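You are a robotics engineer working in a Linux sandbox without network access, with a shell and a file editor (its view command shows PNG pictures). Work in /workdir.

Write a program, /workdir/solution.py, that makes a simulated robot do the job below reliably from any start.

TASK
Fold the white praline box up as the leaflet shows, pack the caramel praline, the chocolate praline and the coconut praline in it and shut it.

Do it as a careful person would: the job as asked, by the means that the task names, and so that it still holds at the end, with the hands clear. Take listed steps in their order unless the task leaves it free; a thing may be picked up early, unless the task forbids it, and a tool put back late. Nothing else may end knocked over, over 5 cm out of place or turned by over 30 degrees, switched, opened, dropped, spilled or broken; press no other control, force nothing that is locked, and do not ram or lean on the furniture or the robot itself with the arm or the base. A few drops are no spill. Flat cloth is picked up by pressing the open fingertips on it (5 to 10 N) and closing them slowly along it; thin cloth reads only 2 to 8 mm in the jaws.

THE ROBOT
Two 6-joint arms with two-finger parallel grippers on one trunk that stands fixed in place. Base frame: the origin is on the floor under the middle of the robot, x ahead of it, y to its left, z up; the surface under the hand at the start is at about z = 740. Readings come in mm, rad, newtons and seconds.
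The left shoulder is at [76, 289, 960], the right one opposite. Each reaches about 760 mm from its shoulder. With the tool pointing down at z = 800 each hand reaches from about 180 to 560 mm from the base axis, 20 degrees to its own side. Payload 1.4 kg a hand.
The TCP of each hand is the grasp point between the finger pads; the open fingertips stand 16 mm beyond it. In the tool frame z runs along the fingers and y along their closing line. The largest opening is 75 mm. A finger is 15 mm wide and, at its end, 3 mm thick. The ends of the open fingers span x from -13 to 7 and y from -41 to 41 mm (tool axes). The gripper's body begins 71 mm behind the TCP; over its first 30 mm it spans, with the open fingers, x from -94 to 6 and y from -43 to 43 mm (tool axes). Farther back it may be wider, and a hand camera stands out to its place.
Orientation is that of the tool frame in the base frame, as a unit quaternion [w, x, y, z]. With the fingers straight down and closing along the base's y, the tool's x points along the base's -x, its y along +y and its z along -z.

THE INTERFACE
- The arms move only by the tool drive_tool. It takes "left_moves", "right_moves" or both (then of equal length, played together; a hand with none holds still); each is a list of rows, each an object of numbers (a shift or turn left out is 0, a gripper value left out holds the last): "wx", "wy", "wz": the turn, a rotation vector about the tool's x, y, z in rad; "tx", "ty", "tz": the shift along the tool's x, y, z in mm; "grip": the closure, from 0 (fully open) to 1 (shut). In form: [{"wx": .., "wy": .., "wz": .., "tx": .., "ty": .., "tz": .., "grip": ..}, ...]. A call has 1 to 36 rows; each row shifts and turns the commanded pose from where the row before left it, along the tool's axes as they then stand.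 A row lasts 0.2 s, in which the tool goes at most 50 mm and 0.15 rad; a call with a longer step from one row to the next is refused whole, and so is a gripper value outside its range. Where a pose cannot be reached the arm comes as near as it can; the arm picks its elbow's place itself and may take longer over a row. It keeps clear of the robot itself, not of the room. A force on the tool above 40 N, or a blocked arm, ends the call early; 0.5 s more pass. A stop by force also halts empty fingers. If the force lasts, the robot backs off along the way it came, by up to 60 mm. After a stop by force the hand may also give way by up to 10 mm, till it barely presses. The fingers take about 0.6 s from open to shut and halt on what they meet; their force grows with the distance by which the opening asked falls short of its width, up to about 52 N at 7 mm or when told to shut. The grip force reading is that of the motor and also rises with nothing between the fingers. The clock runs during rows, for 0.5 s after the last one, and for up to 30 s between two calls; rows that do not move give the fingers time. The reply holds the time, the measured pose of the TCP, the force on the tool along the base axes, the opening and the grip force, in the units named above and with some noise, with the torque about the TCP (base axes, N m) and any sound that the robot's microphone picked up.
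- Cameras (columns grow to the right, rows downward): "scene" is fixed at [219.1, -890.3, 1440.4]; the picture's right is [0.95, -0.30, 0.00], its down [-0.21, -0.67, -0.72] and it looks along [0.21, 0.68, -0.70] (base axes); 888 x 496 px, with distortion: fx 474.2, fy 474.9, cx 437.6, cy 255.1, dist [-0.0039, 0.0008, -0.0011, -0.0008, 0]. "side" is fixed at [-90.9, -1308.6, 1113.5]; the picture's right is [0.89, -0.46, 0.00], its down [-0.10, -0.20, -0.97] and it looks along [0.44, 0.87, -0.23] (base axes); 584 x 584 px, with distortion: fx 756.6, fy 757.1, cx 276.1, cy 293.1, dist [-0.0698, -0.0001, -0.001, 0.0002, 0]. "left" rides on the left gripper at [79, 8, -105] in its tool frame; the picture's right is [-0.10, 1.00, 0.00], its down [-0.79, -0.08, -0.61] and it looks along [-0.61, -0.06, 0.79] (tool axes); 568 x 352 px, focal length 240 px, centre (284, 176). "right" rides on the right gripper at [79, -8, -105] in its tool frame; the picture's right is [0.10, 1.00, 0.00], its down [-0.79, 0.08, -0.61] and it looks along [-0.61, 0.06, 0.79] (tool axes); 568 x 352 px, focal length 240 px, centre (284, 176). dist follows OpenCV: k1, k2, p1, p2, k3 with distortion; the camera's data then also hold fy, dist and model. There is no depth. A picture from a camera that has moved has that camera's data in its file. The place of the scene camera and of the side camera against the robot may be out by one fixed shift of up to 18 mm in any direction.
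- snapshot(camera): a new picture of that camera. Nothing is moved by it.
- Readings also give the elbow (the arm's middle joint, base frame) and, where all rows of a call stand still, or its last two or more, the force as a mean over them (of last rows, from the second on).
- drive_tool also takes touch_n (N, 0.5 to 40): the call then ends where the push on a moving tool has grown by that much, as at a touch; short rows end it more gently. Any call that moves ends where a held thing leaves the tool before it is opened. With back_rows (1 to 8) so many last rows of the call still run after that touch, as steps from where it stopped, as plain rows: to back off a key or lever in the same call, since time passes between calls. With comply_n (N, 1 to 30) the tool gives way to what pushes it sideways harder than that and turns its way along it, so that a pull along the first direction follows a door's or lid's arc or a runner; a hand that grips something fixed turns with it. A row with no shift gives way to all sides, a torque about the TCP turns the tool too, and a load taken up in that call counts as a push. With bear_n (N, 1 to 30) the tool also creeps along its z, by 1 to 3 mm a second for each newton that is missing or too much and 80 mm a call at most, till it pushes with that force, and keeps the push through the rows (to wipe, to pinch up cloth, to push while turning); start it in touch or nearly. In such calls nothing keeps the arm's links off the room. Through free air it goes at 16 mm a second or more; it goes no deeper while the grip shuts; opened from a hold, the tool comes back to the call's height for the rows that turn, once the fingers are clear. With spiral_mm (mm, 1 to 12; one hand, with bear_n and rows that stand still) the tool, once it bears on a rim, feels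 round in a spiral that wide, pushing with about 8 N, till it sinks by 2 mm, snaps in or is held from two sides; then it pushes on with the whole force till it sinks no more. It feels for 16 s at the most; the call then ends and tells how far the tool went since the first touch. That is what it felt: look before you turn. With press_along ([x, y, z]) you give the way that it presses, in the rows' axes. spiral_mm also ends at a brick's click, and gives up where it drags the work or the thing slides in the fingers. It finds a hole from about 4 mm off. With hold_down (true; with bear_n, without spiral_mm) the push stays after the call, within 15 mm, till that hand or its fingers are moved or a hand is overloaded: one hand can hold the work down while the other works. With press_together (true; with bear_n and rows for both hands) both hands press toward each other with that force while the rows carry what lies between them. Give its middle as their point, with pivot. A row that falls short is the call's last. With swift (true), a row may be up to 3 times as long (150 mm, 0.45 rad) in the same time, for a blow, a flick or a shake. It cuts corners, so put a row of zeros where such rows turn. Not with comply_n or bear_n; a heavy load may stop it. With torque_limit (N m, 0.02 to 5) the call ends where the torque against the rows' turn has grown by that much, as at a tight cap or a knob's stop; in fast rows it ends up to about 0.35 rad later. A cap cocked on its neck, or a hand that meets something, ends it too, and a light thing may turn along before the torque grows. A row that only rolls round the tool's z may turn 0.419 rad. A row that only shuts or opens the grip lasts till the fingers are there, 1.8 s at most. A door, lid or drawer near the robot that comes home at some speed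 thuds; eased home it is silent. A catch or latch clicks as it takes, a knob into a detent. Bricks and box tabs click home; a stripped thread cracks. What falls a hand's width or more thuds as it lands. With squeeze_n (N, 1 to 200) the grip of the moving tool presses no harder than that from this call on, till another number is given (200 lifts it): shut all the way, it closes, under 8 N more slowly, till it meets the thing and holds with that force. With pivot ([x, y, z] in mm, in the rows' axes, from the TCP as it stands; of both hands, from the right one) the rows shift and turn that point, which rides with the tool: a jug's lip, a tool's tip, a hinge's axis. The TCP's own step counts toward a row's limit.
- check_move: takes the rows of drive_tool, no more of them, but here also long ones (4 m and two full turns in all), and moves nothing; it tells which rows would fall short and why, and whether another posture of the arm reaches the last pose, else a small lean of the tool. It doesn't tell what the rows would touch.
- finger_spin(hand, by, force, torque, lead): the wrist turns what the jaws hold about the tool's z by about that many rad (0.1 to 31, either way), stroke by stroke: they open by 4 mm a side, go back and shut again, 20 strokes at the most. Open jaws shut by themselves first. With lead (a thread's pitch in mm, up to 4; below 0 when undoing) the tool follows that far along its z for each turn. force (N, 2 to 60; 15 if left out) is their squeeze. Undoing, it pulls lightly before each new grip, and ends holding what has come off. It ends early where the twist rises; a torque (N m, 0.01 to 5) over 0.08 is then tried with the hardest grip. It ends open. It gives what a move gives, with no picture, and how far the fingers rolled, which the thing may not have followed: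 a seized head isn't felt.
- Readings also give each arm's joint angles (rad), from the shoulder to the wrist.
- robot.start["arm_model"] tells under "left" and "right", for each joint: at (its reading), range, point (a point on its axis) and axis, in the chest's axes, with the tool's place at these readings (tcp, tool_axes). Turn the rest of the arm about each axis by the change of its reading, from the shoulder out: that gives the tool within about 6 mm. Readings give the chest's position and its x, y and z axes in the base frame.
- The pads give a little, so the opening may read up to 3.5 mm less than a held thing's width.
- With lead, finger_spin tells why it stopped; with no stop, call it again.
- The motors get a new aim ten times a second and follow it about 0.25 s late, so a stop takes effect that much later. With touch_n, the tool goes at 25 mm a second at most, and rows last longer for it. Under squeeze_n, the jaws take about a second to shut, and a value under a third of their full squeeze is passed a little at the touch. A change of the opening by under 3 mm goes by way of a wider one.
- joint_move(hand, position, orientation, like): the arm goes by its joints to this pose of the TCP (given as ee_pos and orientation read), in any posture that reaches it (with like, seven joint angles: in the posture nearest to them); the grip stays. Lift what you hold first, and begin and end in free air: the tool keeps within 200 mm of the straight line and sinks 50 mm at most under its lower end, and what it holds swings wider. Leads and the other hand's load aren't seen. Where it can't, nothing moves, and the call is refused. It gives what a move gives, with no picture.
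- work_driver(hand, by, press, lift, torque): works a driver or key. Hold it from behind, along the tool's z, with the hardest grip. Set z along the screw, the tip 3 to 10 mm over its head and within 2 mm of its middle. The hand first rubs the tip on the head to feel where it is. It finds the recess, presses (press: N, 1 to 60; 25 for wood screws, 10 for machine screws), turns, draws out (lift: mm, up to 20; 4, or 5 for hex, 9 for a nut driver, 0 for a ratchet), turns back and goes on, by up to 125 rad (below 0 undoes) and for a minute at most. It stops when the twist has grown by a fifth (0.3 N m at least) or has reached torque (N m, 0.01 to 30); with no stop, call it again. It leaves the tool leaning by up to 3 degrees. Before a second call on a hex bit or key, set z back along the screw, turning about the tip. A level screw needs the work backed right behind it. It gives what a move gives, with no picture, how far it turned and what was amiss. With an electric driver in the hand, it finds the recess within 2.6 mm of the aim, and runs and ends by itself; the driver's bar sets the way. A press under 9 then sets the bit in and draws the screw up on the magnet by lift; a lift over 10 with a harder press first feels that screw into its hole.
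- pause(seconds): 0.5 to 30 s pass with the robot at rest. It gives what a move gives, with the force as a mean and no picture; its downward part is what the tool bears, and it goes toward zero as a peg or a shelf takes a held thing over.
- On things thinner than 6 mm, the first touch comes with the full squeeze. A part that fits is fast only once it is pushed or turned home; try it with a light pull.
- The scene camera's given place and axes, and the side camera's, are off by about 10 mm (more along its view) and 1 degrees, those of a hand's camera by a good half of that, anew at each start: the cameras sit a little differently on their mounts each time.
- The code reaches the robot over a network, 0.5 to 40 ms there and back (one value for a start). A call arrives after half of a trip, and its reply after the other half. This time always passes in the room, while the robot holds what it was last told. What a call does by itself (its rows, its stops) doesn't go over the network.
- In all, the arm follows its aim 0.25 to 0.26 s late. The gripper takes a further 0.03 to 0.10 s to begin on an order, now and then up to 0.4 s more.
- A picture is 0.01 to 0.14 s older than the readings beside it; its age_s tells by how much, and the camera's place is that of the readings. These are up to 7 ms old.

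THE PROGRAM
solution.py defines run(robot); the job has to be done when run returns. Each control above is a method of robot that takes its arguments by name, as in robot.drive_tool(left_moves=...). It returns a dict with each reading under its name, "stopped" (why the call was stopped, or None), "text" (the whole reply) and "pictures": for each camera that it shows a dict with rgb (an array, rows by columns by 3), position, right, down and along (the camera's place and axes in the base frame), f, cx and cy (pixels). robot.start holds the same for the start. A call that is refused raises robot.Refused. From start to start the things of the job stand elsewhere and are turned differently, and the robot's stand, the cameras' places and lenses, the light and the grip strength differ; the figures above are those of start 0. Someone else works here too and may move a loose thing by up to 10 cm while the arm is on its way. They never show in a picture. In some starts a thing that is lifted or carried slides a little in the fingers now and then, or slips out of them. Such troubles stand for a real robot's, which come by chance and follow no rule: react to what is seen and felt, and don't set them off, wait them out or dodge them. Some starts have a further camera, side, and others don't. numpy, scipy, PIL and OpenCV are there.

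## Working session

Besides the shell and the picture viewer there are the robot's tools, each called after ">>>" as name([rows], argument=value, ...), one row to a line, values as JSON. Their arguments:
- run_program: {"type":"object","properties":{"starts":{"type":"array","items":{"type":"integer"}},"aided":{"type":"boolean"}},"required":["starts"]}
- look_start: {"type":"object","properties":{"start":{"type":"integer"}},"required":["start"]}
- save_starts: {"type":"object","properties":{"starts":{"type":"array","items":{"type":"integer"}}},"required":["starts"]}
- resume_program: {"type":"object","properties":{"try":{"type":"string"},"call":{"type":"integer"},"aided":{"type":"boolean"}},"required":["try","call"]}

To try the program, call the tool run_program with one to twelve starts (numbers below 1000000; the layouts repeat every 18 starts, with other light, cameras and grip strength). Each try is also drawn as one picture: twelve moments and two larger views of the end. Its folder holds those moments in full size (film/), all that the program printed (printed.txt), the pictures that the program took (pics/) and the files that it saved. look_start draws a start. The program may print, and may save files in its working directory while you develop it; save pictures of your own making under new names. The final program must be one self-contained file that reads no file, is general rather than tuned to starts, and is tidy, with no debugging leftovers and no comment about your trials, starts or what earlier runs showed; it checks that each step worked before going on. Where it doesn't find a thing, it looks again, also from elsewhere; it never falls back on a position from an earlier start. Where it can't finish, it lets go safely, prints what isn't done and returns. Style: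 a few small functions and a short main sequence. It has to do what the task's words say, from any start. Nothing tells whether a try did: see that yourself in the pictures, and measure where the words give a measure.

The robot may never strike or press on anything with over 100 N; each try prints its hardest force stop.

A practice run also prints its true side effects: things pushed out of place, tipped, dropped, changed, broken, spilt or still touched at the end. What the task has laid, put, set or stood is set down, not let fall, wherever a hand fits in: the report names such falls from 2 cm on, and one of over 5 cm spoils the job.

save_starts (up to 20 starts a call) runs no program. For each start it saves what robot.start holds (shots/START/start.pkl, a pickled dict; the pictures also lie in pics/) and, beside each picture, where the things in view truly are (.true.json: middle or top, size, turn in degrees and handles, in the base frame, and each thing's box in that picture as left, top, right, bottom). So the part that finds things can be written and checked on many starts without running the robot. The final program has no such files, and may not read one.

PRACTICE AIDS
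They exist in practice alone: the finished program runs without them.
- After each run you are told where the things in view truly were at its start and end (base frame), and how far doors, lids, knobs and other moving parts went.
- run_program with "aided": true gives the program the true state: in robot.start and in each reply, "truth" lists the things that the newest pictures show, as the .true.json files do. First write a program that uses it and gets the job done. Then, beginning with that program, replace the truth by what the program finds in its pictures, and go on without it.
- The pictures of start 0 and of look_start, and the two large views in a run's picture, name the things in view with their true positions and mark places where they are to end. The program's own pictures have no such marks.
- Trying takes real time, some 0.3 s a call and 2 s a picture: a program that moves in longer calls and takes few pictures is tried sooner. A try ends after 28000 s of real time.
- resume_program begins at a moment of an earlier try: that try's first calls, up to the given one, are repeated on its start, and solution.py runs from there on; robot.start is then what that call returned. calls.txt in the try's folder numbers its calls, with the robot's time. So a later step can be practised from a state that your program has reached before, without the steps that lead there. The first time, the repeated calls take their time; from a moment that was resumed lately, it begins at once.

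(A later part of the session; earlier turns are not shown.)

View /workdir/view/s.png

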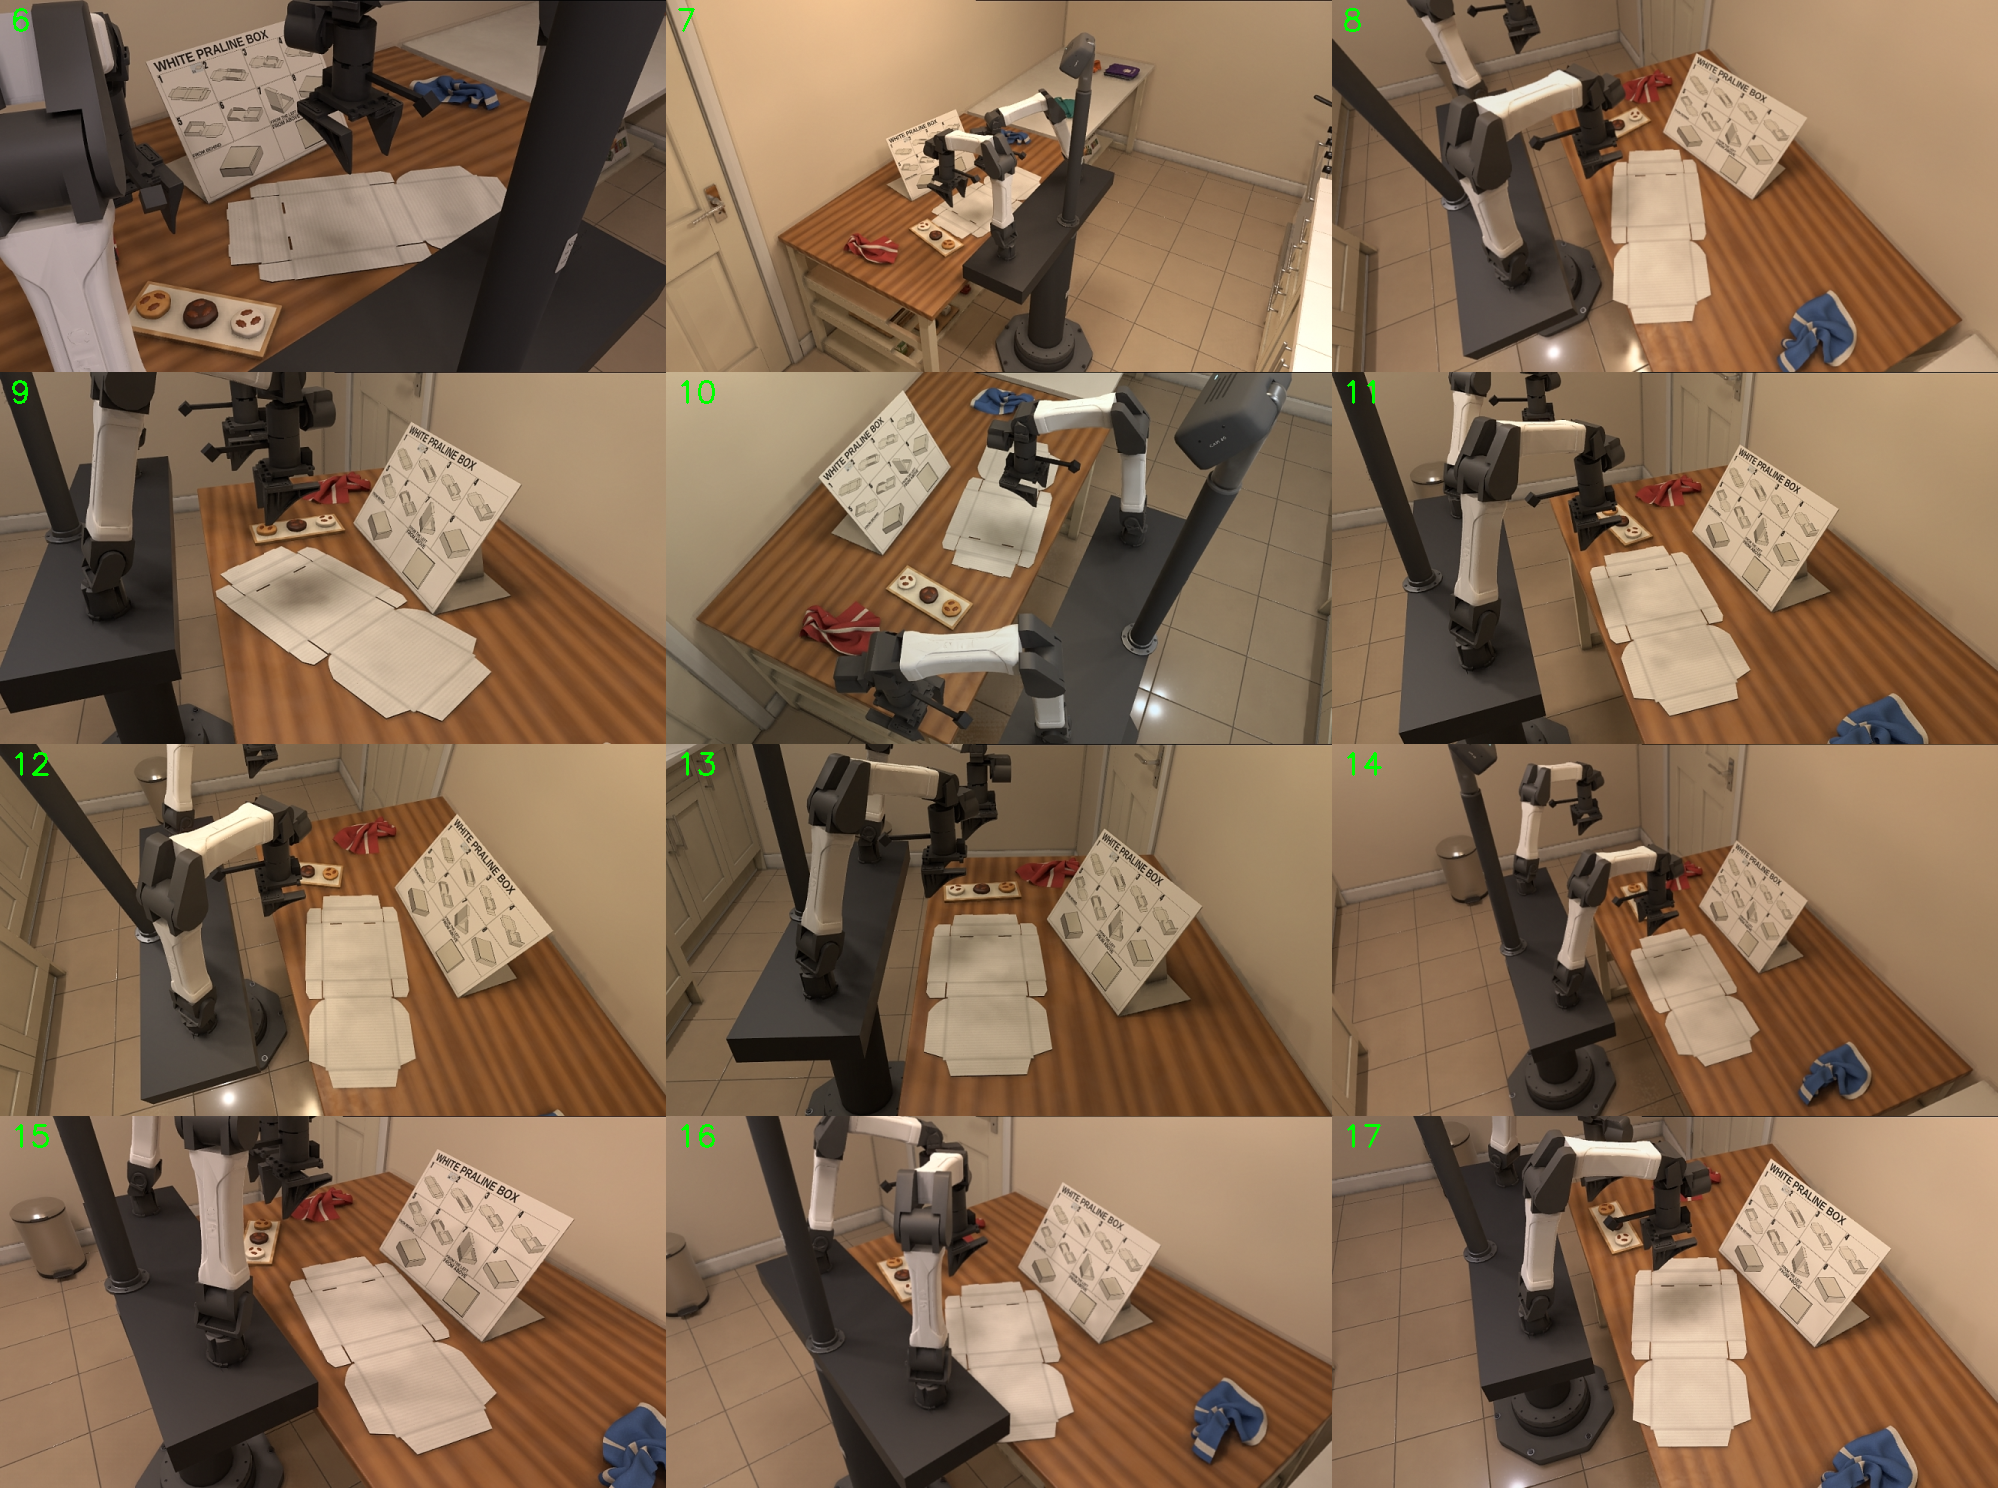

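```bash
cd /workdir; mkdir -p dev; cat > dev/util.py <<'E'
import json,glob,pickle,cv2,numpy as np
def truth(i):
    T={}
    for f in glob.glob(f'/workdir/shots/{i}/pics/*.true.json'):
        for t in json.load(open(f))['things']: T[t['name'].replace('white praline box ','')]=t
    return T
def start(i): return pickle.load(open(f'/workdir/shots/{i}/start.pkl','rb'))
def proj(c,P):
    d=np.asarray(P,float)-np.asarray(c['position'])
    z=d@np.asarray(c['along']); x=d@np.asarray(c['right'])/z; y=d@np.asarray(c['down'])/z
    if 'dist' in c:
        k1,k2,p1,p2,k3=c['dist']; r=x*x+y*y; s=1+k1*r+k2*r*r+k3*r**3
        x,y=x*s+2*p1*x*y+p2*(r+2*x*x), y*s+p1*(r+2*y*y)+2*p2*x*y
    return np.stack([c['f']*x+c['cx'],c.get('fy',c['f'])*y+c['cy']],-1)
def rect(c,o,ex,ey,xr,yr,s=2):
    X,Y=np.meshgrid(np.arange(xr[0],xr[1],1/s),np.arange(yr[1],yr[0],-1/s))
    P=np.asarray(o)+X[...,None]*np.asarray(ex)+Y[...,None]*np.asarray(ey)
    uv=proj(c,P).astype(np.float32)
    return cv2.remap(c['rgb'][...,::-1].copy(),uv[...,0],uv[...,1],cv2.INTER_CUBIC)
def loadpic(p):
    c=json.load(open(p.replace('.png','.json'))); c['rgb']=cv2.imread(p)[...,::-1].copy()
    for k in('position','right','down','along'): c[k]=np.array(c[k],float)
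    return c
E
cd dev; python3 -c "
from util import *
for i in range(18):
    T=truth(i)
    if 'praline box leaflet' in T: print(i,T['praline box leaflet'],T['white praline box'])
    if 'red napkin' in T: print(i,T['red napkin'])
# box-frame coordinates
acc={}
for i in range(18):
    T=truth(i); b=T['white praline box']
    if 'lid' not in T or 'inner wall' not in T: continue
    f=np.array(T['inner wall']['pivot'])-T['lid']['pivot']; f/=np.linalg.norm(f); l=np.cross([0,0,1],f)
    o=np.array(T['inside']['top']) if 'inside' in T else None
    if o is None: continue
    for n,t in T.items():
        if 'praline' in n and 'box' not in n: continue
        for k in('centre','pivot','handles'):
            if k in t:
                p=np.array(t[k]).reshape(-1)[:3]-o; acc.setdefault((n,k),[]).append([p@f,p@l,p[2]+o[2]])
for k,v in acc.items(): print(k,np.mean(v,0).round(1),np.std(v,0).round(1),len(v))
im=cv2.imread('../shots/2/pics/000_scene.png')[0:280,480:760]
im2=cv2.imread('../shots/6/pics/000_scene.png')[10:290,180:460]
cv2.imwrite('../view/a.png',cv2.resize(np.hstack([im,im2]),None,fx=3,fy=3,interpolation=cv2.INTER_CUBIC))
"
```

```text
1 {'name': 'red napkin', 'centre': [601.0, 360.0, 753.0], 'corners': [[464.0, 373.0, 744.0], [513.0, 281.0, 751.0], [703.0, 338.0, 753.0], [676.0, 424.0, 751.0]], 'top_z': 789.0, 'own_corners': [[669.0, 344.0, 741.0], [676.0, 424.0, 751.0], [499.0, 339.0, 741.0], [608.0, 261.0, 742.0]], 'lies_open': 0.35, 'box': [301, 147, 380, 237]}
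2 {'name': 'red napkin', 'centre': [551.0, 310.0, 753.0], 'corners': [[414.0, 323.0, 744.0], [463.0, 231.0, 751.0], [653.0, 288.0, 753.0], [626.0, 374.0, 751.0]], 'top_z': 789.0, 'own_corners': [[619.0, 294.0, 741.0], [626.0, 374.0, 751.0], [450.0, 289.0, 741.0], [558.0, 210.0, 742.0]], 'lies_open': 0.35, 'box': [352, 126, 458, 211]}
3 {'name': 'praline box leaflet', 'centre': [649.0, -212.0, 873.0], 'size': [420.0, 193.0, 265.0], 'yaw': -77.0, 'tilt': 0, 'foot_top_z': [740.0, 1005.0], 'box': [22, 175, 249, 352]} {'name': 'white praline box', 'centre': [288.0, -202.0, 741.0], 'size': [193.0, 203.0, 3.0], 'yaw': -164.0, 'tilt': 0, 'foot_top_z': [740.0, 743.0], 'box': [0, 0, 161, 139]}
15 {'name': 'red napkin', 'centre': [601.0, 310.0, 753.0], 'corners': [[464.0, 323.0, 744.0], [513.0, 231.0, 751.0], [703.0, 288.0, 753.0], [676.0, 374.0, 751.0]], 'top_z': 789.0, 'own_corners': [[669.0, 294.0, 741.0], [676.0, 374.0, 751.0], [500.0, 289.0, 741.0], [608.0, 211.0, 742.0]], 'lies_open': 0.35, 'box': [339, 163, 434, 230]}
('white praline box', 'centre') [  1.5   0.  741. ] [0.5 0.3 0. ] 8
('right front ear', 'centre') [129.2 121.4 741. ] [0.5 0.4 0. ] 8
('right front ear', 'pivot') [ 99.6 122.3 741. ] [0.4 0.3 0. ] 8
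('right front ear', 'handles') [151.4 117.2 741. ] [0.4 0.4 0. ] 8
('right side', 'centre') [  1.5 121.5 741. ] [0.4 0.3 0. ] 8
('right side', 'pivot') [  1.7  96.3 741. ] [0.5 0.3 0. ] 8
('right back ear', 'centre') [-124.7  121.2  741. ] [0.4 0.3 0. ] 8
('right back ear', 'pivot') [-96.6 122.2 741. ] [0.5 0.2 0. ] 8
('right back ear', 'handles') [-146.1  117.1  741. ] [0.5 0.4 0. ] 8
('inner wall', 'centre') [1.847e+02 1.000e-01 7.410e+02] [0.4 0.3 0. ] 8
('inner wall', 'pivot') [160.   0. 741.] [0.3 0.2 0. ] 8
('inner wall', 'handles') [2.014e+02 1.000e-01 7.410e+02] [0.6 0.3 0. ] 8
('wall top', 'centre') [1.568e+02 1.000e-01 7.410e+02] [0.4 0.3 0. ] 8
('wall top', 'pivot') [1.534e+02 2.000e-01 7.410e+02] [0.4 0.4 0. ] 8
('front wall', 'centre') [128.4   0.  741. ] [0.4 0.3 0. ] 8
('front wall', 'pivot') [1.032e+02 1.000e-01 7.410e+02] [0.5 0.3 0. ] 8
('back wall', 'centre') [-1.251e+02 -2.000e-01  7.410e+02] [0.4 0.5 0. ] 8
('back wall', 'pivot') [-100.   -0.  741.] [0.4 0.4 0. ] 8
('right lid wing', 'centre') [-250.2  111.4  741. ] [0.5 0.4 0. ] 8
('right lid wing', 'pivot') [-246.8   91.8  741. ] [0.4 0.4 0. ] 8
('right lid wing', 'handles') [-261.6  125.7  741. ] [0.6 0.4 0. ] 8
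('lid', 'centre') [-2.465e+02 -3.000e-01  7.410e+02] [0.2 0.5 0. ] 8
('lid', 'pivot') [-149.9    0.   741. ] [0.3 0.2 0. ] 8
('left side', 'centre') [   1.7 -121.7  741. ] [0.4 0.3 0. ] 8
('left side', 'pivot') [  1.7 -96.7 741. ] [0.4 0.3 0. ] 8
('left back ear', 'centre') [-124.5 -121.7  741. ] [0.1 0.2 0. ] 2
('left back ear', 'pivot') [ -96.9 -122.4  741. ] [0.3 0.1 0. ] 2
('left back ear', 'handles') [-145.8 -112.   741. ] [0.1 0.2 0. ] 2
('left front ear', 'centre') [ 129.7 -121.3  741. ] [0. 0. 0.] 1
('left front ear', 'pivot') [ 100.7 -122.1  741. ] [0. 0. 0.] 1
('left front ear', 'handles') [ 152.1 -110.9  741. ] [0. 0. 0.] 1
```

View /workdir/view/a.png

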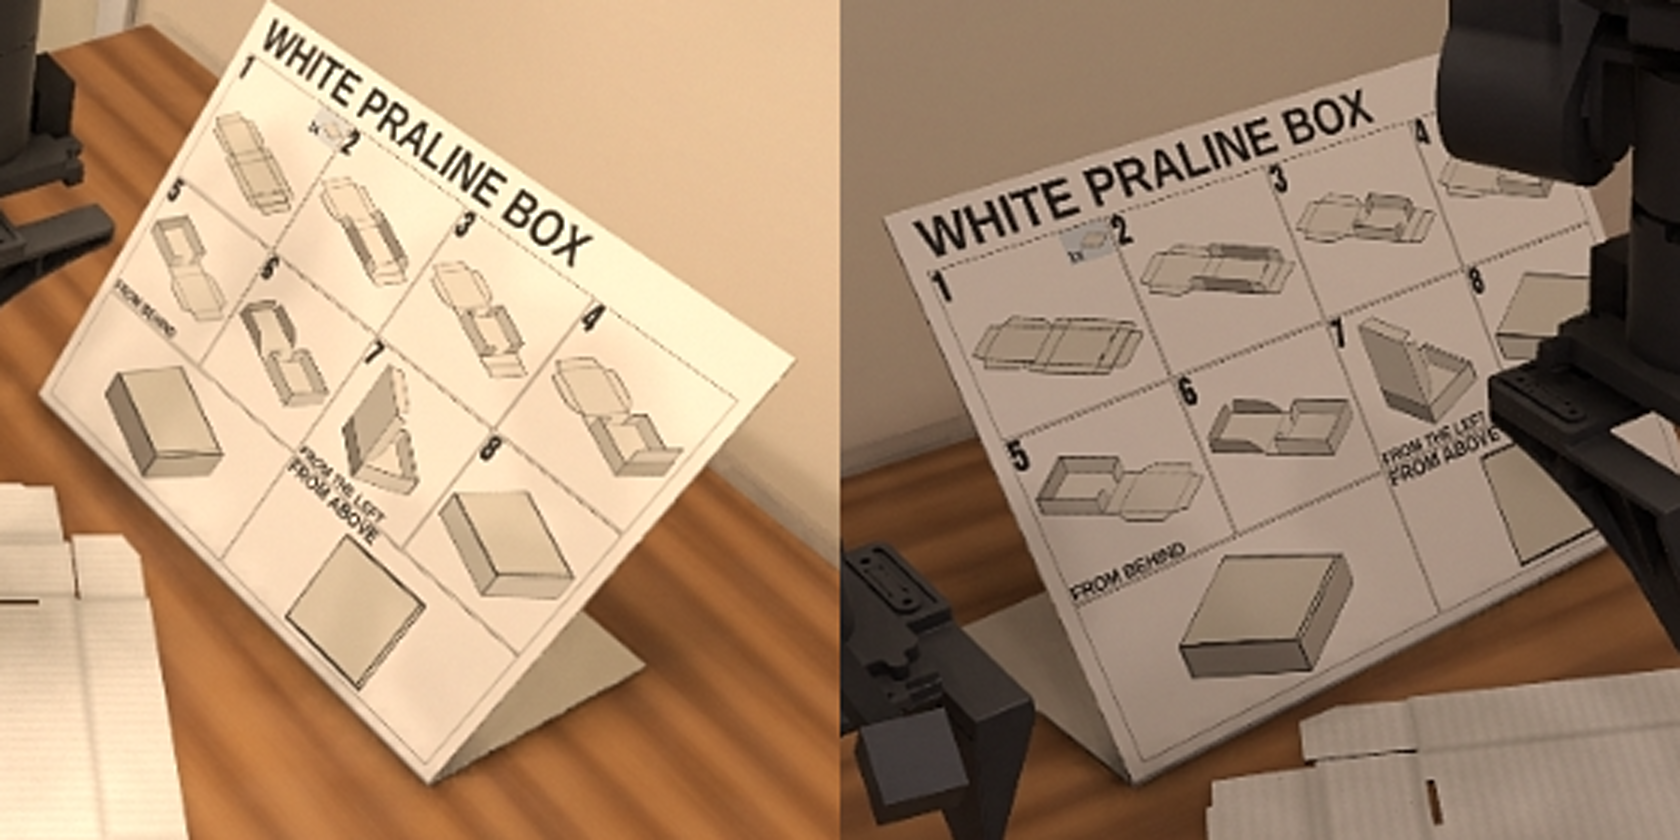

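```bash
cd /workdir; cat > solution.py <<'E'
import numpy as np, time, os, sys
from scipy.spatial.transform import Rotation as Rot
def quat(q): return Rot.from_quat([q[1],q[2],q[3],q[0]]).as_matrix()
def rows(p0,R0,p1,R1,v=30,w=0.12,grip=None):
    rv=Rot.from_matrix(R0.T@R1).as_rotvec()
    n=int(max(1,np.ceil(np.linalg.norm(p1-p0)/v),np.ceil(np.linalg.norm(rv)/w)))
    out=[];R=R0
    for i in range(n):
        t=R.T@(p1-p0)/n; r=rv/n
        d=dict(tx=t[0],ty=t[1],tz=t[2],wx=r[0],wy=r[1],wz=r[2])
        if grip is not None: d['grip']=grip
        out.append({k:float(x) for k,x in d.items()}); R=R@Rot.from_rotvec(r).as_matrix()
    return out
D=np.diag([-1.,1,-1])
def run(robot):
    print(os.getcwd(),sys.version)
    print([a for a in dir(robot) if not a.startswith('_')])
    s=robot.start
    print(s.keys())
    print(s['truth'])
    C={h:(np.array(s[h+'_ee_pos']),quat(s[h+'_orientation'])) for h in('left','right')}
    def go(h,p,R,**k):
        t=time.time()
        r=robot.drive_tool(**{h+'_moves':rows(*C[h],np.array(p,float),R,**k)})
        C[h]=(np.array(p,float),R)
        print(h,p,'err',np.array(r[h+'_ee_pos'])-p,np.degrees(Rot.from_matrix(quat(r[h+'_orientation'])@R.T).as_rotvec()).round(2),r[h+'_force'],r['stopped'],r['clock'],list(r['pictures']),'truth' in r and len(r['truth']),time.time()-t)
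        return r
    Ry=lambda a:Rot.from_euler('y',a,degrees=True).as_matrix()
    Rz=lambda a:Rot.from_euler('z',a,degrees=True).as_matrix()
    r=go('right',[350,-200,950],D); print(r['text']); print(r.keys()); print(r.get('truth'))
    go('right',[350,-200,950],D)
    go('right',[350,-200,950],D)
    r=robot.snapshot(camera='right'); print(r['text'],r.keys())
    print(robot.check_move(right_moves=rows(*C['right'],np.array([800.,-200,800]),D)))
    go('right',[450,-200,900],Ry(-35)@D)
    robot.snapshot(camera='right')
    go('right',[550,-200,860],Ry(-35)@D)
    robot.snapshot(camera='right')
    go('right',[350,-150,860],D,grip=1)
    robot.snapshot(camera='right')
    go('right',[350,-50,900],D,grip=1)
    go('left',[350,100,900],Rz(-90)@Ry(-52)@D)
    robot.snapshot(camera='left')
    go('right',[350,-50,900],Rz(90)@D,grip=1)
    robot.snapshot(camera='left')
    go('right',[350,-50,900],Rz(90)@D,grip=0)
    robot.snapshot(camera='left')
    r=robot.pause(seconds=1); print(r['text'])
E
```

```text
(no output)
```

>>> run_program(starts=[1], aided=true)

```text
start 1: the program ran to its end; ended at 20 s after 19 calls; force stops 0; side effects: none; picture: runs/002_start1/film.png
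truly, at the start (base frame, mm): white praline box middle [390.0, -150.0, 741.0], turned -177.0 degrees; caramel praline middle [306.0, 267.0, 758.0], turned 35.0 degrees; white praline box inside top [390.0, -152.0, 743.0], turned -177.0 degrees; chocolate praline middle [352.0, 202.0, 758.0], turned 75.0 degrees; coconut praline middle [397.0, 136.0, 758.0], turned 115.0 degrees; white praline box right front ear middle [263.0, -29.0, 741.0], turned to -0.0 degrees (shut 90.0, open 0.0); praline board middle [352.0, 202.0, 745.0], turned -145.0 degrees; white praline box right side middle [269.0, -156.0, 741.0], turned to 0.0 degrees (shut 90.0, open 0.0); white praline box front wall middle [385.0, -24.0, 741.0], turned to -0.0 degrees (shut 90.0, open 0.0); white praline box wall top middle [383.0, 5.0, 741.0], turned to -0.0 degrees (shut 90.0, open 0.0); white praline box inner wall middle [382.0, 32.0, 741.0], turned to 0.0 degrees (shut 90.0, open 0.0); white praline box right back ear middle [275.0, -282.0, 741.0], turned to 0.0 degrees (shut 90.0, open 0.0); white praline box left front ear middle [506.0, -18.0, 741.0], turned to -0.0 degrees (shut 90.0, open 0.0); white praline box left side middle [512.0, -145.0, 741.0], turned to 0.0 degrees (shut 90.0, open 0.0); white praline box back wall middle [396.0, -277.0, 741.0], turned to -0.0 degrees (shut 90.0, open 0.0); red napkin middle [601.0, 360.0, 753.0], its own corners [[669.0, 344.0, 741.0], [676.0, 424.0, 751.0], [499.0, 339.0, 741.0], [608.0, 261.0, 742.0]], 35% lying open
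truly, at the end (base frame, mm): white praline box middle [390.0, -150.0, 741.0], turned -177.0 degrees; caramel praline middle [306.0, 267.0, 758.0], turned 35.0 degrees; white praline box inside top [390.0, -152.0, 743.0], turned -177.0 degrees; chocolate praline middle [352.0, 202.0, 758.0], turned 75.0 degrees; coconut praline middle [397.0, 136.0, 758.0], turned 115.0 degrees; white praline box front wall middle [385.0, -24.0, 741.0], turned to -0.0 degrees (shut 90.0, open 0.0); white praline box wall top middle [383.0, 5.0, 741.0], turned to -0.0 degrees (shut 90.0, open 0.0); white praline box inner wall middle [382.0, 32.0, 741.0], turned to 0.0 degrees (shut 90.0, open 0.0); white praline box right front ear middle [263.0, -29.0, 741.0], turned to -0.0 degrees (shut 90.0, open 0.0); praline board middle [352.0, 202.0, 745.0], turned -145.0 degrees; white praline box right side middle [269.0, -156.0, 741.0], turned to 0.0 degrees (shut 90.0, open 0.0); white praline box left front ear middle [506.0, -18.0, 741.0], turned to -0.0 degrees (shut 90.0, open 0.0); white praline box left side middle [512.0, -145.0, 741.0], turned to 0.0 degrees (shut 90.0, open 0.0); white praline box back wall middle [396.0, -277.0, 741.0], turned to -0.0 degrees (shut 90.0, open 0.0); white praline box right back ear middle [275.0, -282.0, 741.0], turned to 0.0 degrees (shut 90.0, open 0.0); white praline box left back ear middle [517.0, -271.0, 741.0], turned to 0.0 degrees (shut 90.0, open 0.0)
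truly, parts that move: white praline box right front ear turns from 90 (shut) to 0 (open) degrees: -0 at the start, -0 to -0 on the way, -0 at the end; white praline box right side turns from 90 (shut) to 0 (open) degrees: 0 at the start, 0 to 0 on the way, 0 at the end; white praline box front wall turns from 90 (shut) to 0 (open) degrees: -0 at the start, -0 to -0 on the way, -0 at the end; white praline box wall top turns from 90 (shut) to 0 (open) degrees: -0 at the start, -0 to -0 on the way, -0 at the end; white praline box inner wall turns from 90 (shut) to 0 (open) degrees: 0 at the start, 0 to 0 on the way, 0 at the end; white praline box right back ear turns from 90 (shut) to 0 (open) degrees: 0 at the start, 0 to 0 on the way, 0 at the end; white praline box left front ear turns from 90 (shut) to 0 (open) degrees: -0 at the start, -0 to -0 on the way, -0 at the end; white praline box left side turns from 90 (shut) to 0 (open) degrees: 0 at the start, 0 to 0 on the way, 0 at the end
], 'pivot': [517.0, -243.0, 741.0], 'now': 0.0, 'shut_open': [90.0, 0.0]}, {'name': 'white praline box right front ear', 'centre': [263.0, -29.0, 741.0], 'handles': [[267.0, -6.0, 741.0]], 'moves': 'turns', 'axis': [1.0, 0.04, 0.0], 'pivot': [264.0, -58.0, 741.0], 'now': -0.0, 'shut_open': [90.0, 0.0]}, {'name': 'white praline box wall top', 'centre': [383.0, 5.0, 741.0], 'moves': 'turns', 'axis': [1.0, 0.04, 0.0], 'pivot': [384.0, 1.0, 741.0], 'now': -0.0, 'shut_open': [90.0, 0.0]}, {'name': 'white praline box lid', 'centre': [401.0, -399.0, 741.0], 'moves': 'turns', 'axis': [-1.0, -0.04, 0.0], 'pivot': [397.0, -302.0, 741.0], 'now': 0.0, 'shut_open': [90.0, 0.0]}, {'name': 'white praline box right lid wing', 'centre': [290.0, -407.0, 741.0], 'handles': [[276.0, -419.0, 741.0]], 'moves':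 'turns', 'axis': [-0.04, 1.0, 0.0], 'pivot': [309.0, -403.0, 741.0], 'now': 0.0, 'shut_open': [90.0, 0.0]}], 'pictures': {}}
right [450, -200, 900] err [-0.9  2.2 -3.7] [0.47 0.92 0.03] [0.5, 1.0, 0.6] None 4.9 [] 16 1.2491731643676758
right [550, -200, 860] err [-4.3 -2.9  1.2] [-0.15  0.2  -0.29] [-9.5, -2.4, 0.4] None 6.2 [] 16 1.1784932613372803
right [350, -150, 860] err [ 4.4 -2.9 -1.9] [-0.46 -0.34 -0.23] [9.4, 2.2, -1.4] None 8.2 [] 16 1.920722246170044
right [350, -50, 900] err [-0.9 -4.1  1. ] [ 0.11 -0.69  0.  ] [-8.6, -8.3, -3.0] None 9.5 [] 16 1.184211015701294
left [350, 100, 900] err [0.7 2.6 2.3] [ 0.46 -0.37  0.9 ] [-2.4, 0.7, 1.6] None 13.2 [] 16 2.740079879760742
right [350, -50, 900] err [ 1.9 -2.1 -3.9] [-0.65  0.49 -0.49] [7.8, 6.9, 0.0] None 16.5 [] 16 2.868542194366455
right [350, -50, 900] err [ 2.1 -3.  -4.3] [-0.81  0.65 -0.65] [-0.2, -0.3, -0.3] None 18.5 [] 16 1.3760886192321777
clock: 20.0
left_ee_pos: [350.6, 102.4, 902.3]
left_orientation: [0.311, 0.633, 0.641, -0.303]
left_force: [-1.8, -0.4, 1.7]
left_mean force: [-1.74, 0.36, 1.16]
left_moment: [0.05, 0.03, 0.01]
left_opening: 75.1
left_gripper_force: 0.2
left_joint angles: [0.318, 0.115, 0.0, 2.164, 0.469, 0.74, -1.066]
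left_elbow: [110.0, 283.2, 1224.5]
right_ee_pos: [352.1, -53.0, 895.7]
right_orientation: [-0.009, -0.703, 0.711, -0.001]
right_force: [0.4, 0.1, 0.4]
right_mean force: [-0.06, -0.13, -0.08]
right_moment: [0.0, 0.01, -0.03]
right_opening: 75.0
right_gripper_force: 0.1
right_joint angles: [0.784, 0.597, 0.0, 1.388, 1.176, 1.574, -0.775]
right_elbow: [178.4, -184.3, 1177.9]
chest position: [-0.2, -0.1, 960.1]
chest axes: [[1.0, 0.0, 0.0], [0.0, 1.0, 0.0], [0.0, 0.0, 1.0]]
```

```bash
cd /workdir; find runs/002_start1 -type f | head -40; cut -c1-420 runs/002_start1/printed.txt | grep -v "^left_\|^right_\|^chest" | head -30; cat runs/002_start1/calls.txt | cut -c1-200 | head -8
```

```text
runs/002_start1/film/01_0s.png
runs/002_start1/film/09_18s.png
runs/002_start1/film/03_6s.png
runs/002_start1/film/11_20s.png
runs/002_start1/film/02_6s.png
runs/002_start1/film/04_6s.png
runs/002_start1/film/05_13s.png
runs/002_start1/film/10_20s.png
runs/002_start1/film/00_0s.png
runs/002_start1/film/06_13s.png
runs/002_start1/film/08_18s.png
runs/002_start1/film/07_18s.png
runs/002_start1/calls.txt
runs/002_start1/solution.py
runs/002_start1/printed.txt
runs/002_start1/pics/004_right.png
runs/002_start1/pics/012_right.png
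runs/002_start1/pics/004_right.json
runs/002_start1/pics/000_scene.png
runs/002_start1/pics/010_right.json
runs/002_start1/pics/007_right.json
runs/002_start1/pics/000_left.json
runs/002_start1/pics/016_left.json
runs/002_start1/pics/000_left.png
runs/002_start1/pics/021_left.json
runs/002_start1/pics/000_scene.json
runs/002_start1/pics/018_left.png
runs/002_start1/pics/000_right.png
runs/002_start1/pics/018_left.json
runs/002_start1/pics/007_right.png
runs/002_start1/pics/000_side.json
runs/002_start1/pics/016_left.png
runs/002_start1/pics/021_left.png
runs/002_start1/pics/012_right.json
runs/002_start1/pics/010_right.png
runs/002_start1/pics/000_right.json
runs/002_start1/pics/000_side.png
runs/002_start1/film.png
/workdir/runs/002_start1 3.13.15 (main, Aug  5 2026, 12:25:43) [GCC 15.3.0]
['Refused', 'start']
dict_keys(['stopped', 'text', 'clock', 'left_ee_pos', 'left_orientation', 'left_force', 'left_moment', 'left_opening', 'left_gripper_force', 'left_joint angles', 'left_elbow', 'right_ee_pos', 'right_orientation', 'right_force', 'right_moment', 'right_opening', 'right_gripper_force', 'right_joint angles', 'right_elbow', 'chest position', 'chest axes', 'truth', 'pictures', 'arm_model'])
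[{'name': 'white praline box', 'centre': [390.0, -150.0, 741.0], 'size': [193.0, 203.0, 3.0], 'yaw': -177.0, 'tilt': 0, 'foot_top_z': [740.0, 743.0]}, {'name': 'caramel praline', 'centre': [306.0, 267.0, 758.0], 'size': [54.0, 52.0, 17.0], 'yaw': 35.0, 'tilt': 0, 'foot_top_z': [750.0, 767.0]}, {'name': 'white praline box inside', 'top': [390.0, -152.0, 743.0], 'size': [166.0, 166.0], 'yaw': -177.0}, {'name': 'chocola
right [350, -200, 950] err [ 0.4 -0.9  6.4] [-0.46 -0.92 -0.34] [2.2, 0.5, 1.7] None 1.8 [] 16 1.5399713516235352
clock: 1.8
right joints allow a turn about the tool's z of: [1.745, -2.443]
dict_keys(['stopped', 'text', 'clock', 'left_ee_pos', 'left_orientation', 'left_force', 'left_moment', 'left_opening', 'left_gripper_force', 'left_joint angles', 'left_elbow', 'right_ee_pos', 'right_orientation', 'right_force', 'right_moment', 'right_opening', 'right_gripper_force', 'right_joint angles', 'right_elbow', "right joints allow a turn about the tool's z of", 'chest position', 'chest axes', 'truth', 'pictur
[{'name': 'white praline box', 'centre': [390.0, -150.0, 741.0], 'size': [193.0, 203.0, 3.0], 'yaw': -177.0, 'tilt': 0, 'foot_top_z': [740.0, 743.0]}, {'name': 'caramel praline', 'centre': [306.0, 267.0, 758.0], 'size': [54.0, 52.0, 17.0], 'yaw': 35.0, 'tilt': 0, 'foot_top_z': [750.0, 767.0]}, {'name': 'white praline box inside', 'top': [390.0, -152.0, 743.0], 'size': [166.0, 166.0], 'yaw': -177.0}, {'name': 'chocola
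right [350, -200, 950] err [ 0.  -1.1  5.9] [-0.46 -0.8  -0.34] [0.6, 1.6, 2.1] None 2.5 [] 16 0.5792601108551025
right [350, -200, 950] err [-0.1 -1.1  5.9] [-0.46 -0.8  -0.34] [0.1, 0.5, 1.1] None 3.2 [] 16 0.5975909233093262
taken dict_keys(['stopped', 'text', 'taken', 'truth', 'pictures'])
{'stopped': None, 'text': 'right hand would fall short: row 6, 7, 8, 9, 10, 11, 12, 13, 14, 15, 16 (row 6: joint 4 at its end (1 is at the shoulder); short by 11.0 mm and 0.0 rad; no clear posture reaches the last pose from here)', 'right hand would fall short': 'row 6, 7, 8, 9, 10, 11, 12, 13, 14, 15, 16 (row 6: joint 4 at its end (1 is at the shoulder); short by 11.0 mm and 0.0 rad; no clear posture reaches the las
right [450, -200, 900] err [-0.9  2.2 -3.7] [0.47 0.92 0.03] [0.5, 1.0, 0.6] None 4.9 [] 16 1.2491731643676758
right [550, -200, 860] err [-4.3 -2.9  1.2] [-0.15  0.2  -0.29] [-9.5, -2.4, 0.4] None 6.2 [] 16 1.1784932613372803
right [350, -150, 860] err [ 4.4 -2.9 -1.9] [-0.46 -0.34 -0.23] [9.4, 2.2, -1.4] None 8.2 [] 16 1.920722246170044
right [350, -50, 900] err [-0.9 -4.1  1. ] [ 0.11 -0.69  0.  ] [-8.6, -8.3, -3.0] None 9.5 [] 16 1.184211015701294
left [350, 100, 900] err [0.7 2.6 2.3] [ 0.46 -0.37  0.9 ] [-2.4, 0.7, 1.6] None 13.2 [] 16 2.740079879760742
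right [350, -50, 900] err [ 1.9 -2.1 -3.9] [-0.65  0.49 -0.49] [7.8, 6.9, 0.0] None 16.5 [] 16 2.868542194366455
right [350, -50, 900] err [ 2.1 -3.  -4.3] [-0.81  0.65 -0.65] [-0.2, -0.3, -0.3] None 18.5 [] 16 1.3760886192321777
clock: 20.0
1 1.8 s drive_tool
2 2.5 s drive_tool
3 3.2 s drive_tool
4 3.2 s snapshot
5 3.2 s check_move
6 4.9 s drive_tool
7 4.9 s snapshot
8 6.2 s drive_tool
```

View /workdir/runs/002_start1/film.png

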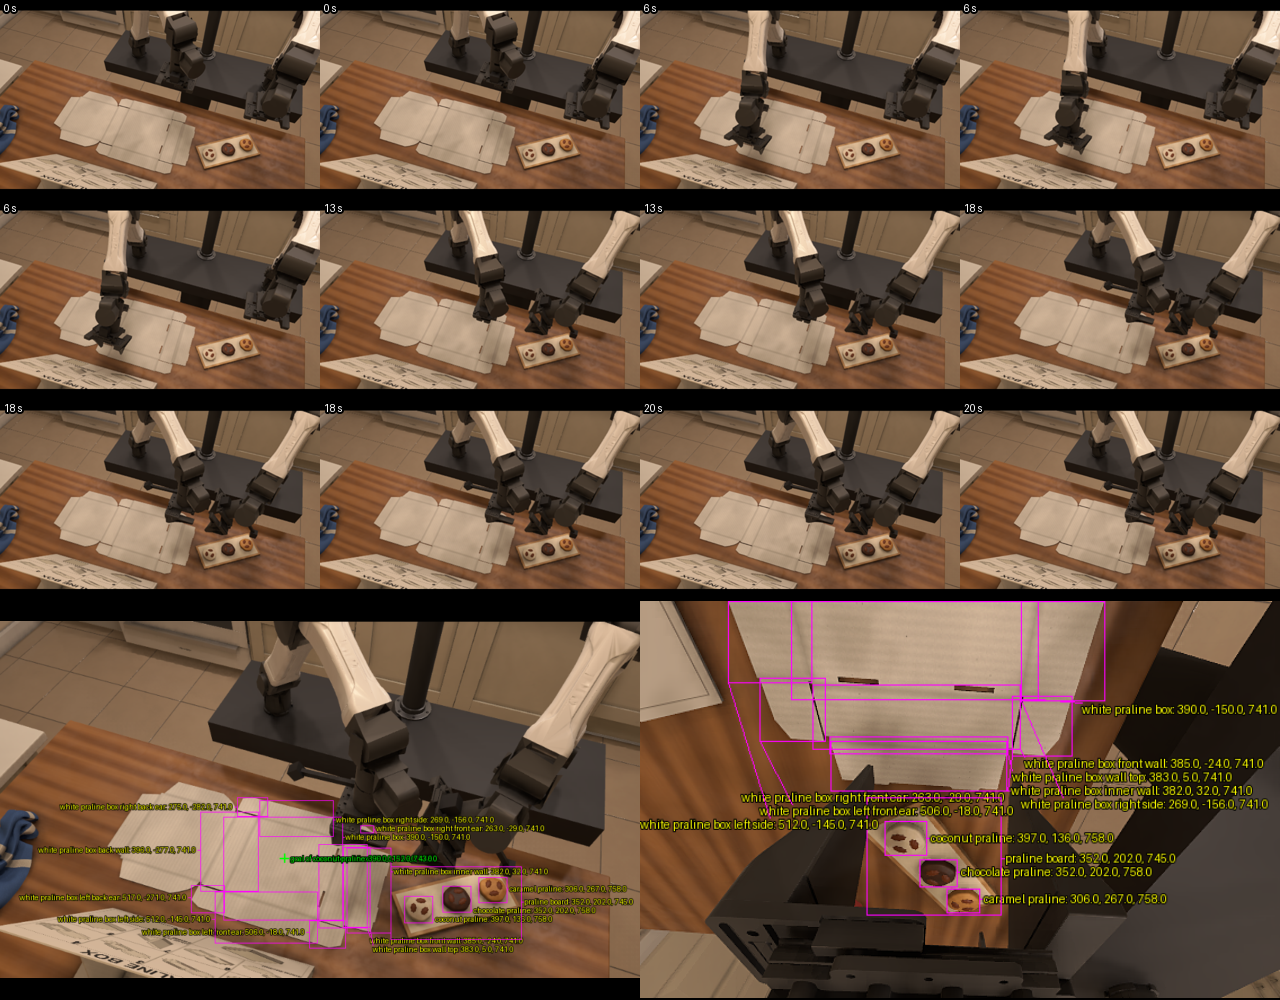

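```bash
cd /workdir; cat > dev/mont.py <<'E'
import sys,cv2,numpy as np,glob,os
# mont.py out cols width files...
out,cols,w=sys.argv[1],int(sys.argv[2]),int(sys.argv[3])
ims=[]
for f in sys.argv[4:]:
    crop=None
    if ':' in f: f,c=f.split(':'); crop=[int(x) for x in c.split(',')]
    im=cv2.imread(f)
    if crop: im=im[crop[1]:crop[3],crop[0]:crop[2]]
    s=w/im.shape[1]
    im=cv2.resize(im,(w,int(im.shape[0]*s)),interpolation=cv2.INTER_CUBIC if s>1 else cv2.INTER_AREA)
    g=float(os.environ.get('G',0.75)); im=(255*(im/255.)**g).astype(np.uint8)
    cv2.putText(im,os.path.basename(f)[:-4],(4,14),0,0.5,(0,255,0),1); ims.append(im)
h=max(i.shape[0] for i in ims)
ims=[np.pad(i,((0,h-i.shape[0]),(0,0),(0,0))) for i in ims]
while len(ims)%cols: ims.append(ims[0]*0)
cv2.imwrite('/workdir/view/'+out+'.png',np.vstack([np.hstack(ims[k:k+cols]) for k in range(0,len(ims),cols)]))
E
cd runs/002_start1/pics; G=0.6 python3 /workdir/dev/mont.py a 2 800 007_right.png 010_right.png 012_right.png 016_left.png 018_left.png 021_left.png
```

```text
(no output)
```

View /workdir/view/a.png

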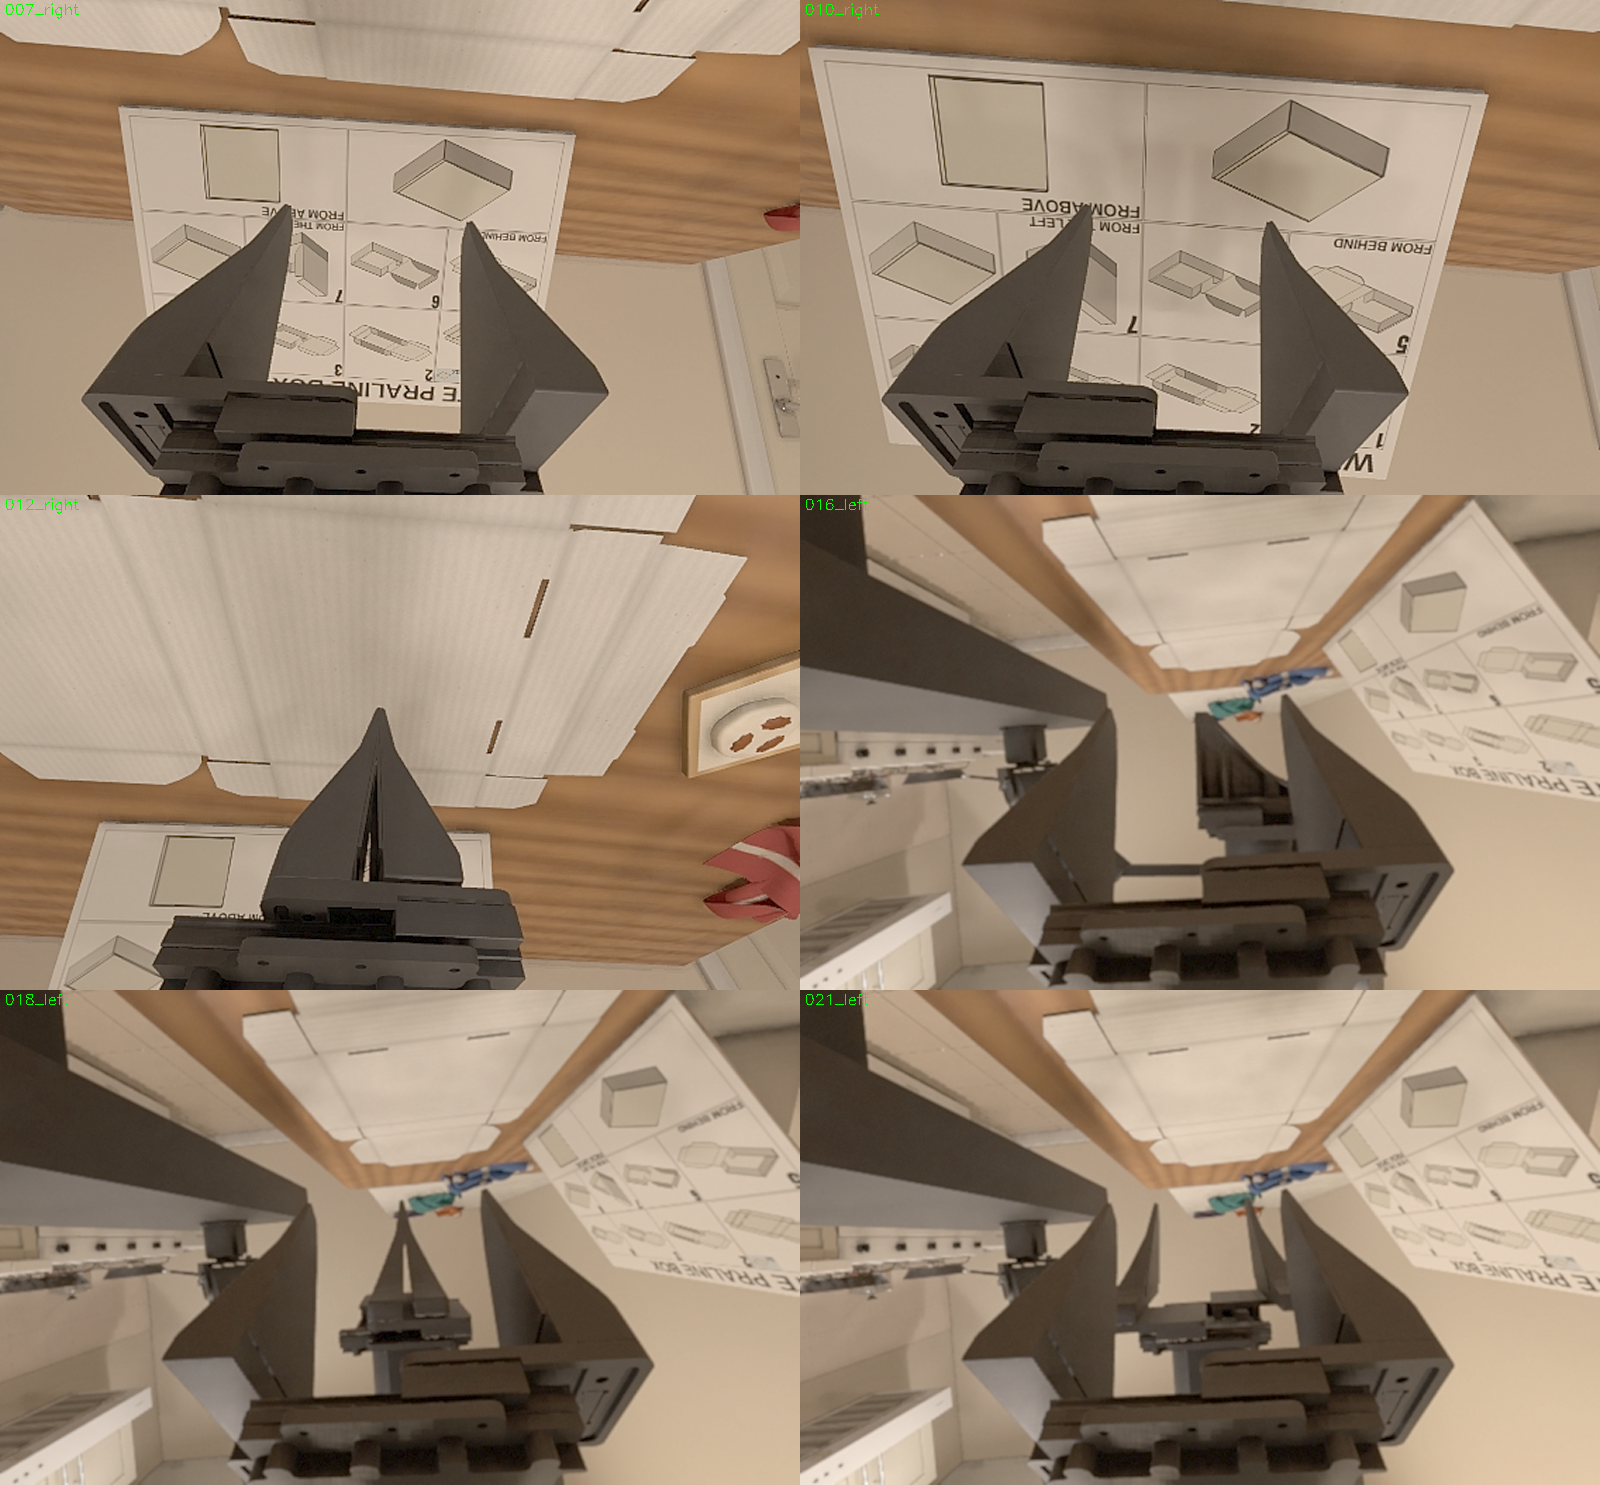

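```bash
cd /workdir/dev; cat >> util.py <<'E'
def grid(im,xr,yr,s,step=10,lab=50):
    im=(255*(im/255.)**0.6).astype(np.uint8); o=im.copy()
    for x in range(int(np.ceil(xr[0]/step))*step,xr[1],step):
        u=int((x-xr[0])*s); cv2.line(o,(u,0),(u,im.shape[0]),(255,0,0) if x%lab else (0,0,255),1)
    for y in range(int(np.ceil(yr[0]/step))*step,yr[1],step):
        v=int((yr[1]-y)*s); cv2.line(o,(0,v),(im.shape[1],v),(255,0,0) if y%lab else (0,0,255),1)
    im=cv2.addWeighted(im,0.8,o,0.2,0)
    for x in range(int(np.ceil(xr[0]/lab))*lab,xr[1],lab): cv2.putText(im,str(x),(int((x-xr[0])*s),12),0,0.45,(0,120,0),1)
    for y in range(int(np.ceil(yr[0]/lab))*lab,yr[1],lab): cv2.putText(im,str(y),(0,int((yr[1]-y)*s)),0,0.45,(0,120,0),1)
    return im
E
python3 -c "
from util import *
P='../runs/002_start1/pics/'
xr,yr=(-110,100),(-130,40)
a=grid(rect(loadpic(P+'016_left.png'),[349,-54,901],[-1,0,0],[0,0,-1],xr,yr,3),xr,yr,3)
b=grid(rect(loadpic(P+'018_left.png'),[352,-52,896],[-1,0,0],[0,0,-1],xr,yr,3),xr,yr,3)
c=grid(rect(loadpic(P+'021_left.png'),[352,-52,896],[-1,0,0],[0,0,-1],xr,yr,3),xr,yr,3)
top=np.hstack([a,b,c])
T=truth(1); f=np.array([-.044,1,0]); l=np.array([-1,-.044,0])
xr,yr=(-410,220),(-170,170)
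d=grid(rect(start(1)['pictures']['scene'],T['inside']['top'],f,l,xr,yr,3),xr,yr,3)
cv2.imwrite('../view/a.png',np.vstack([top,d]))
"
```

```text
(no output)
```

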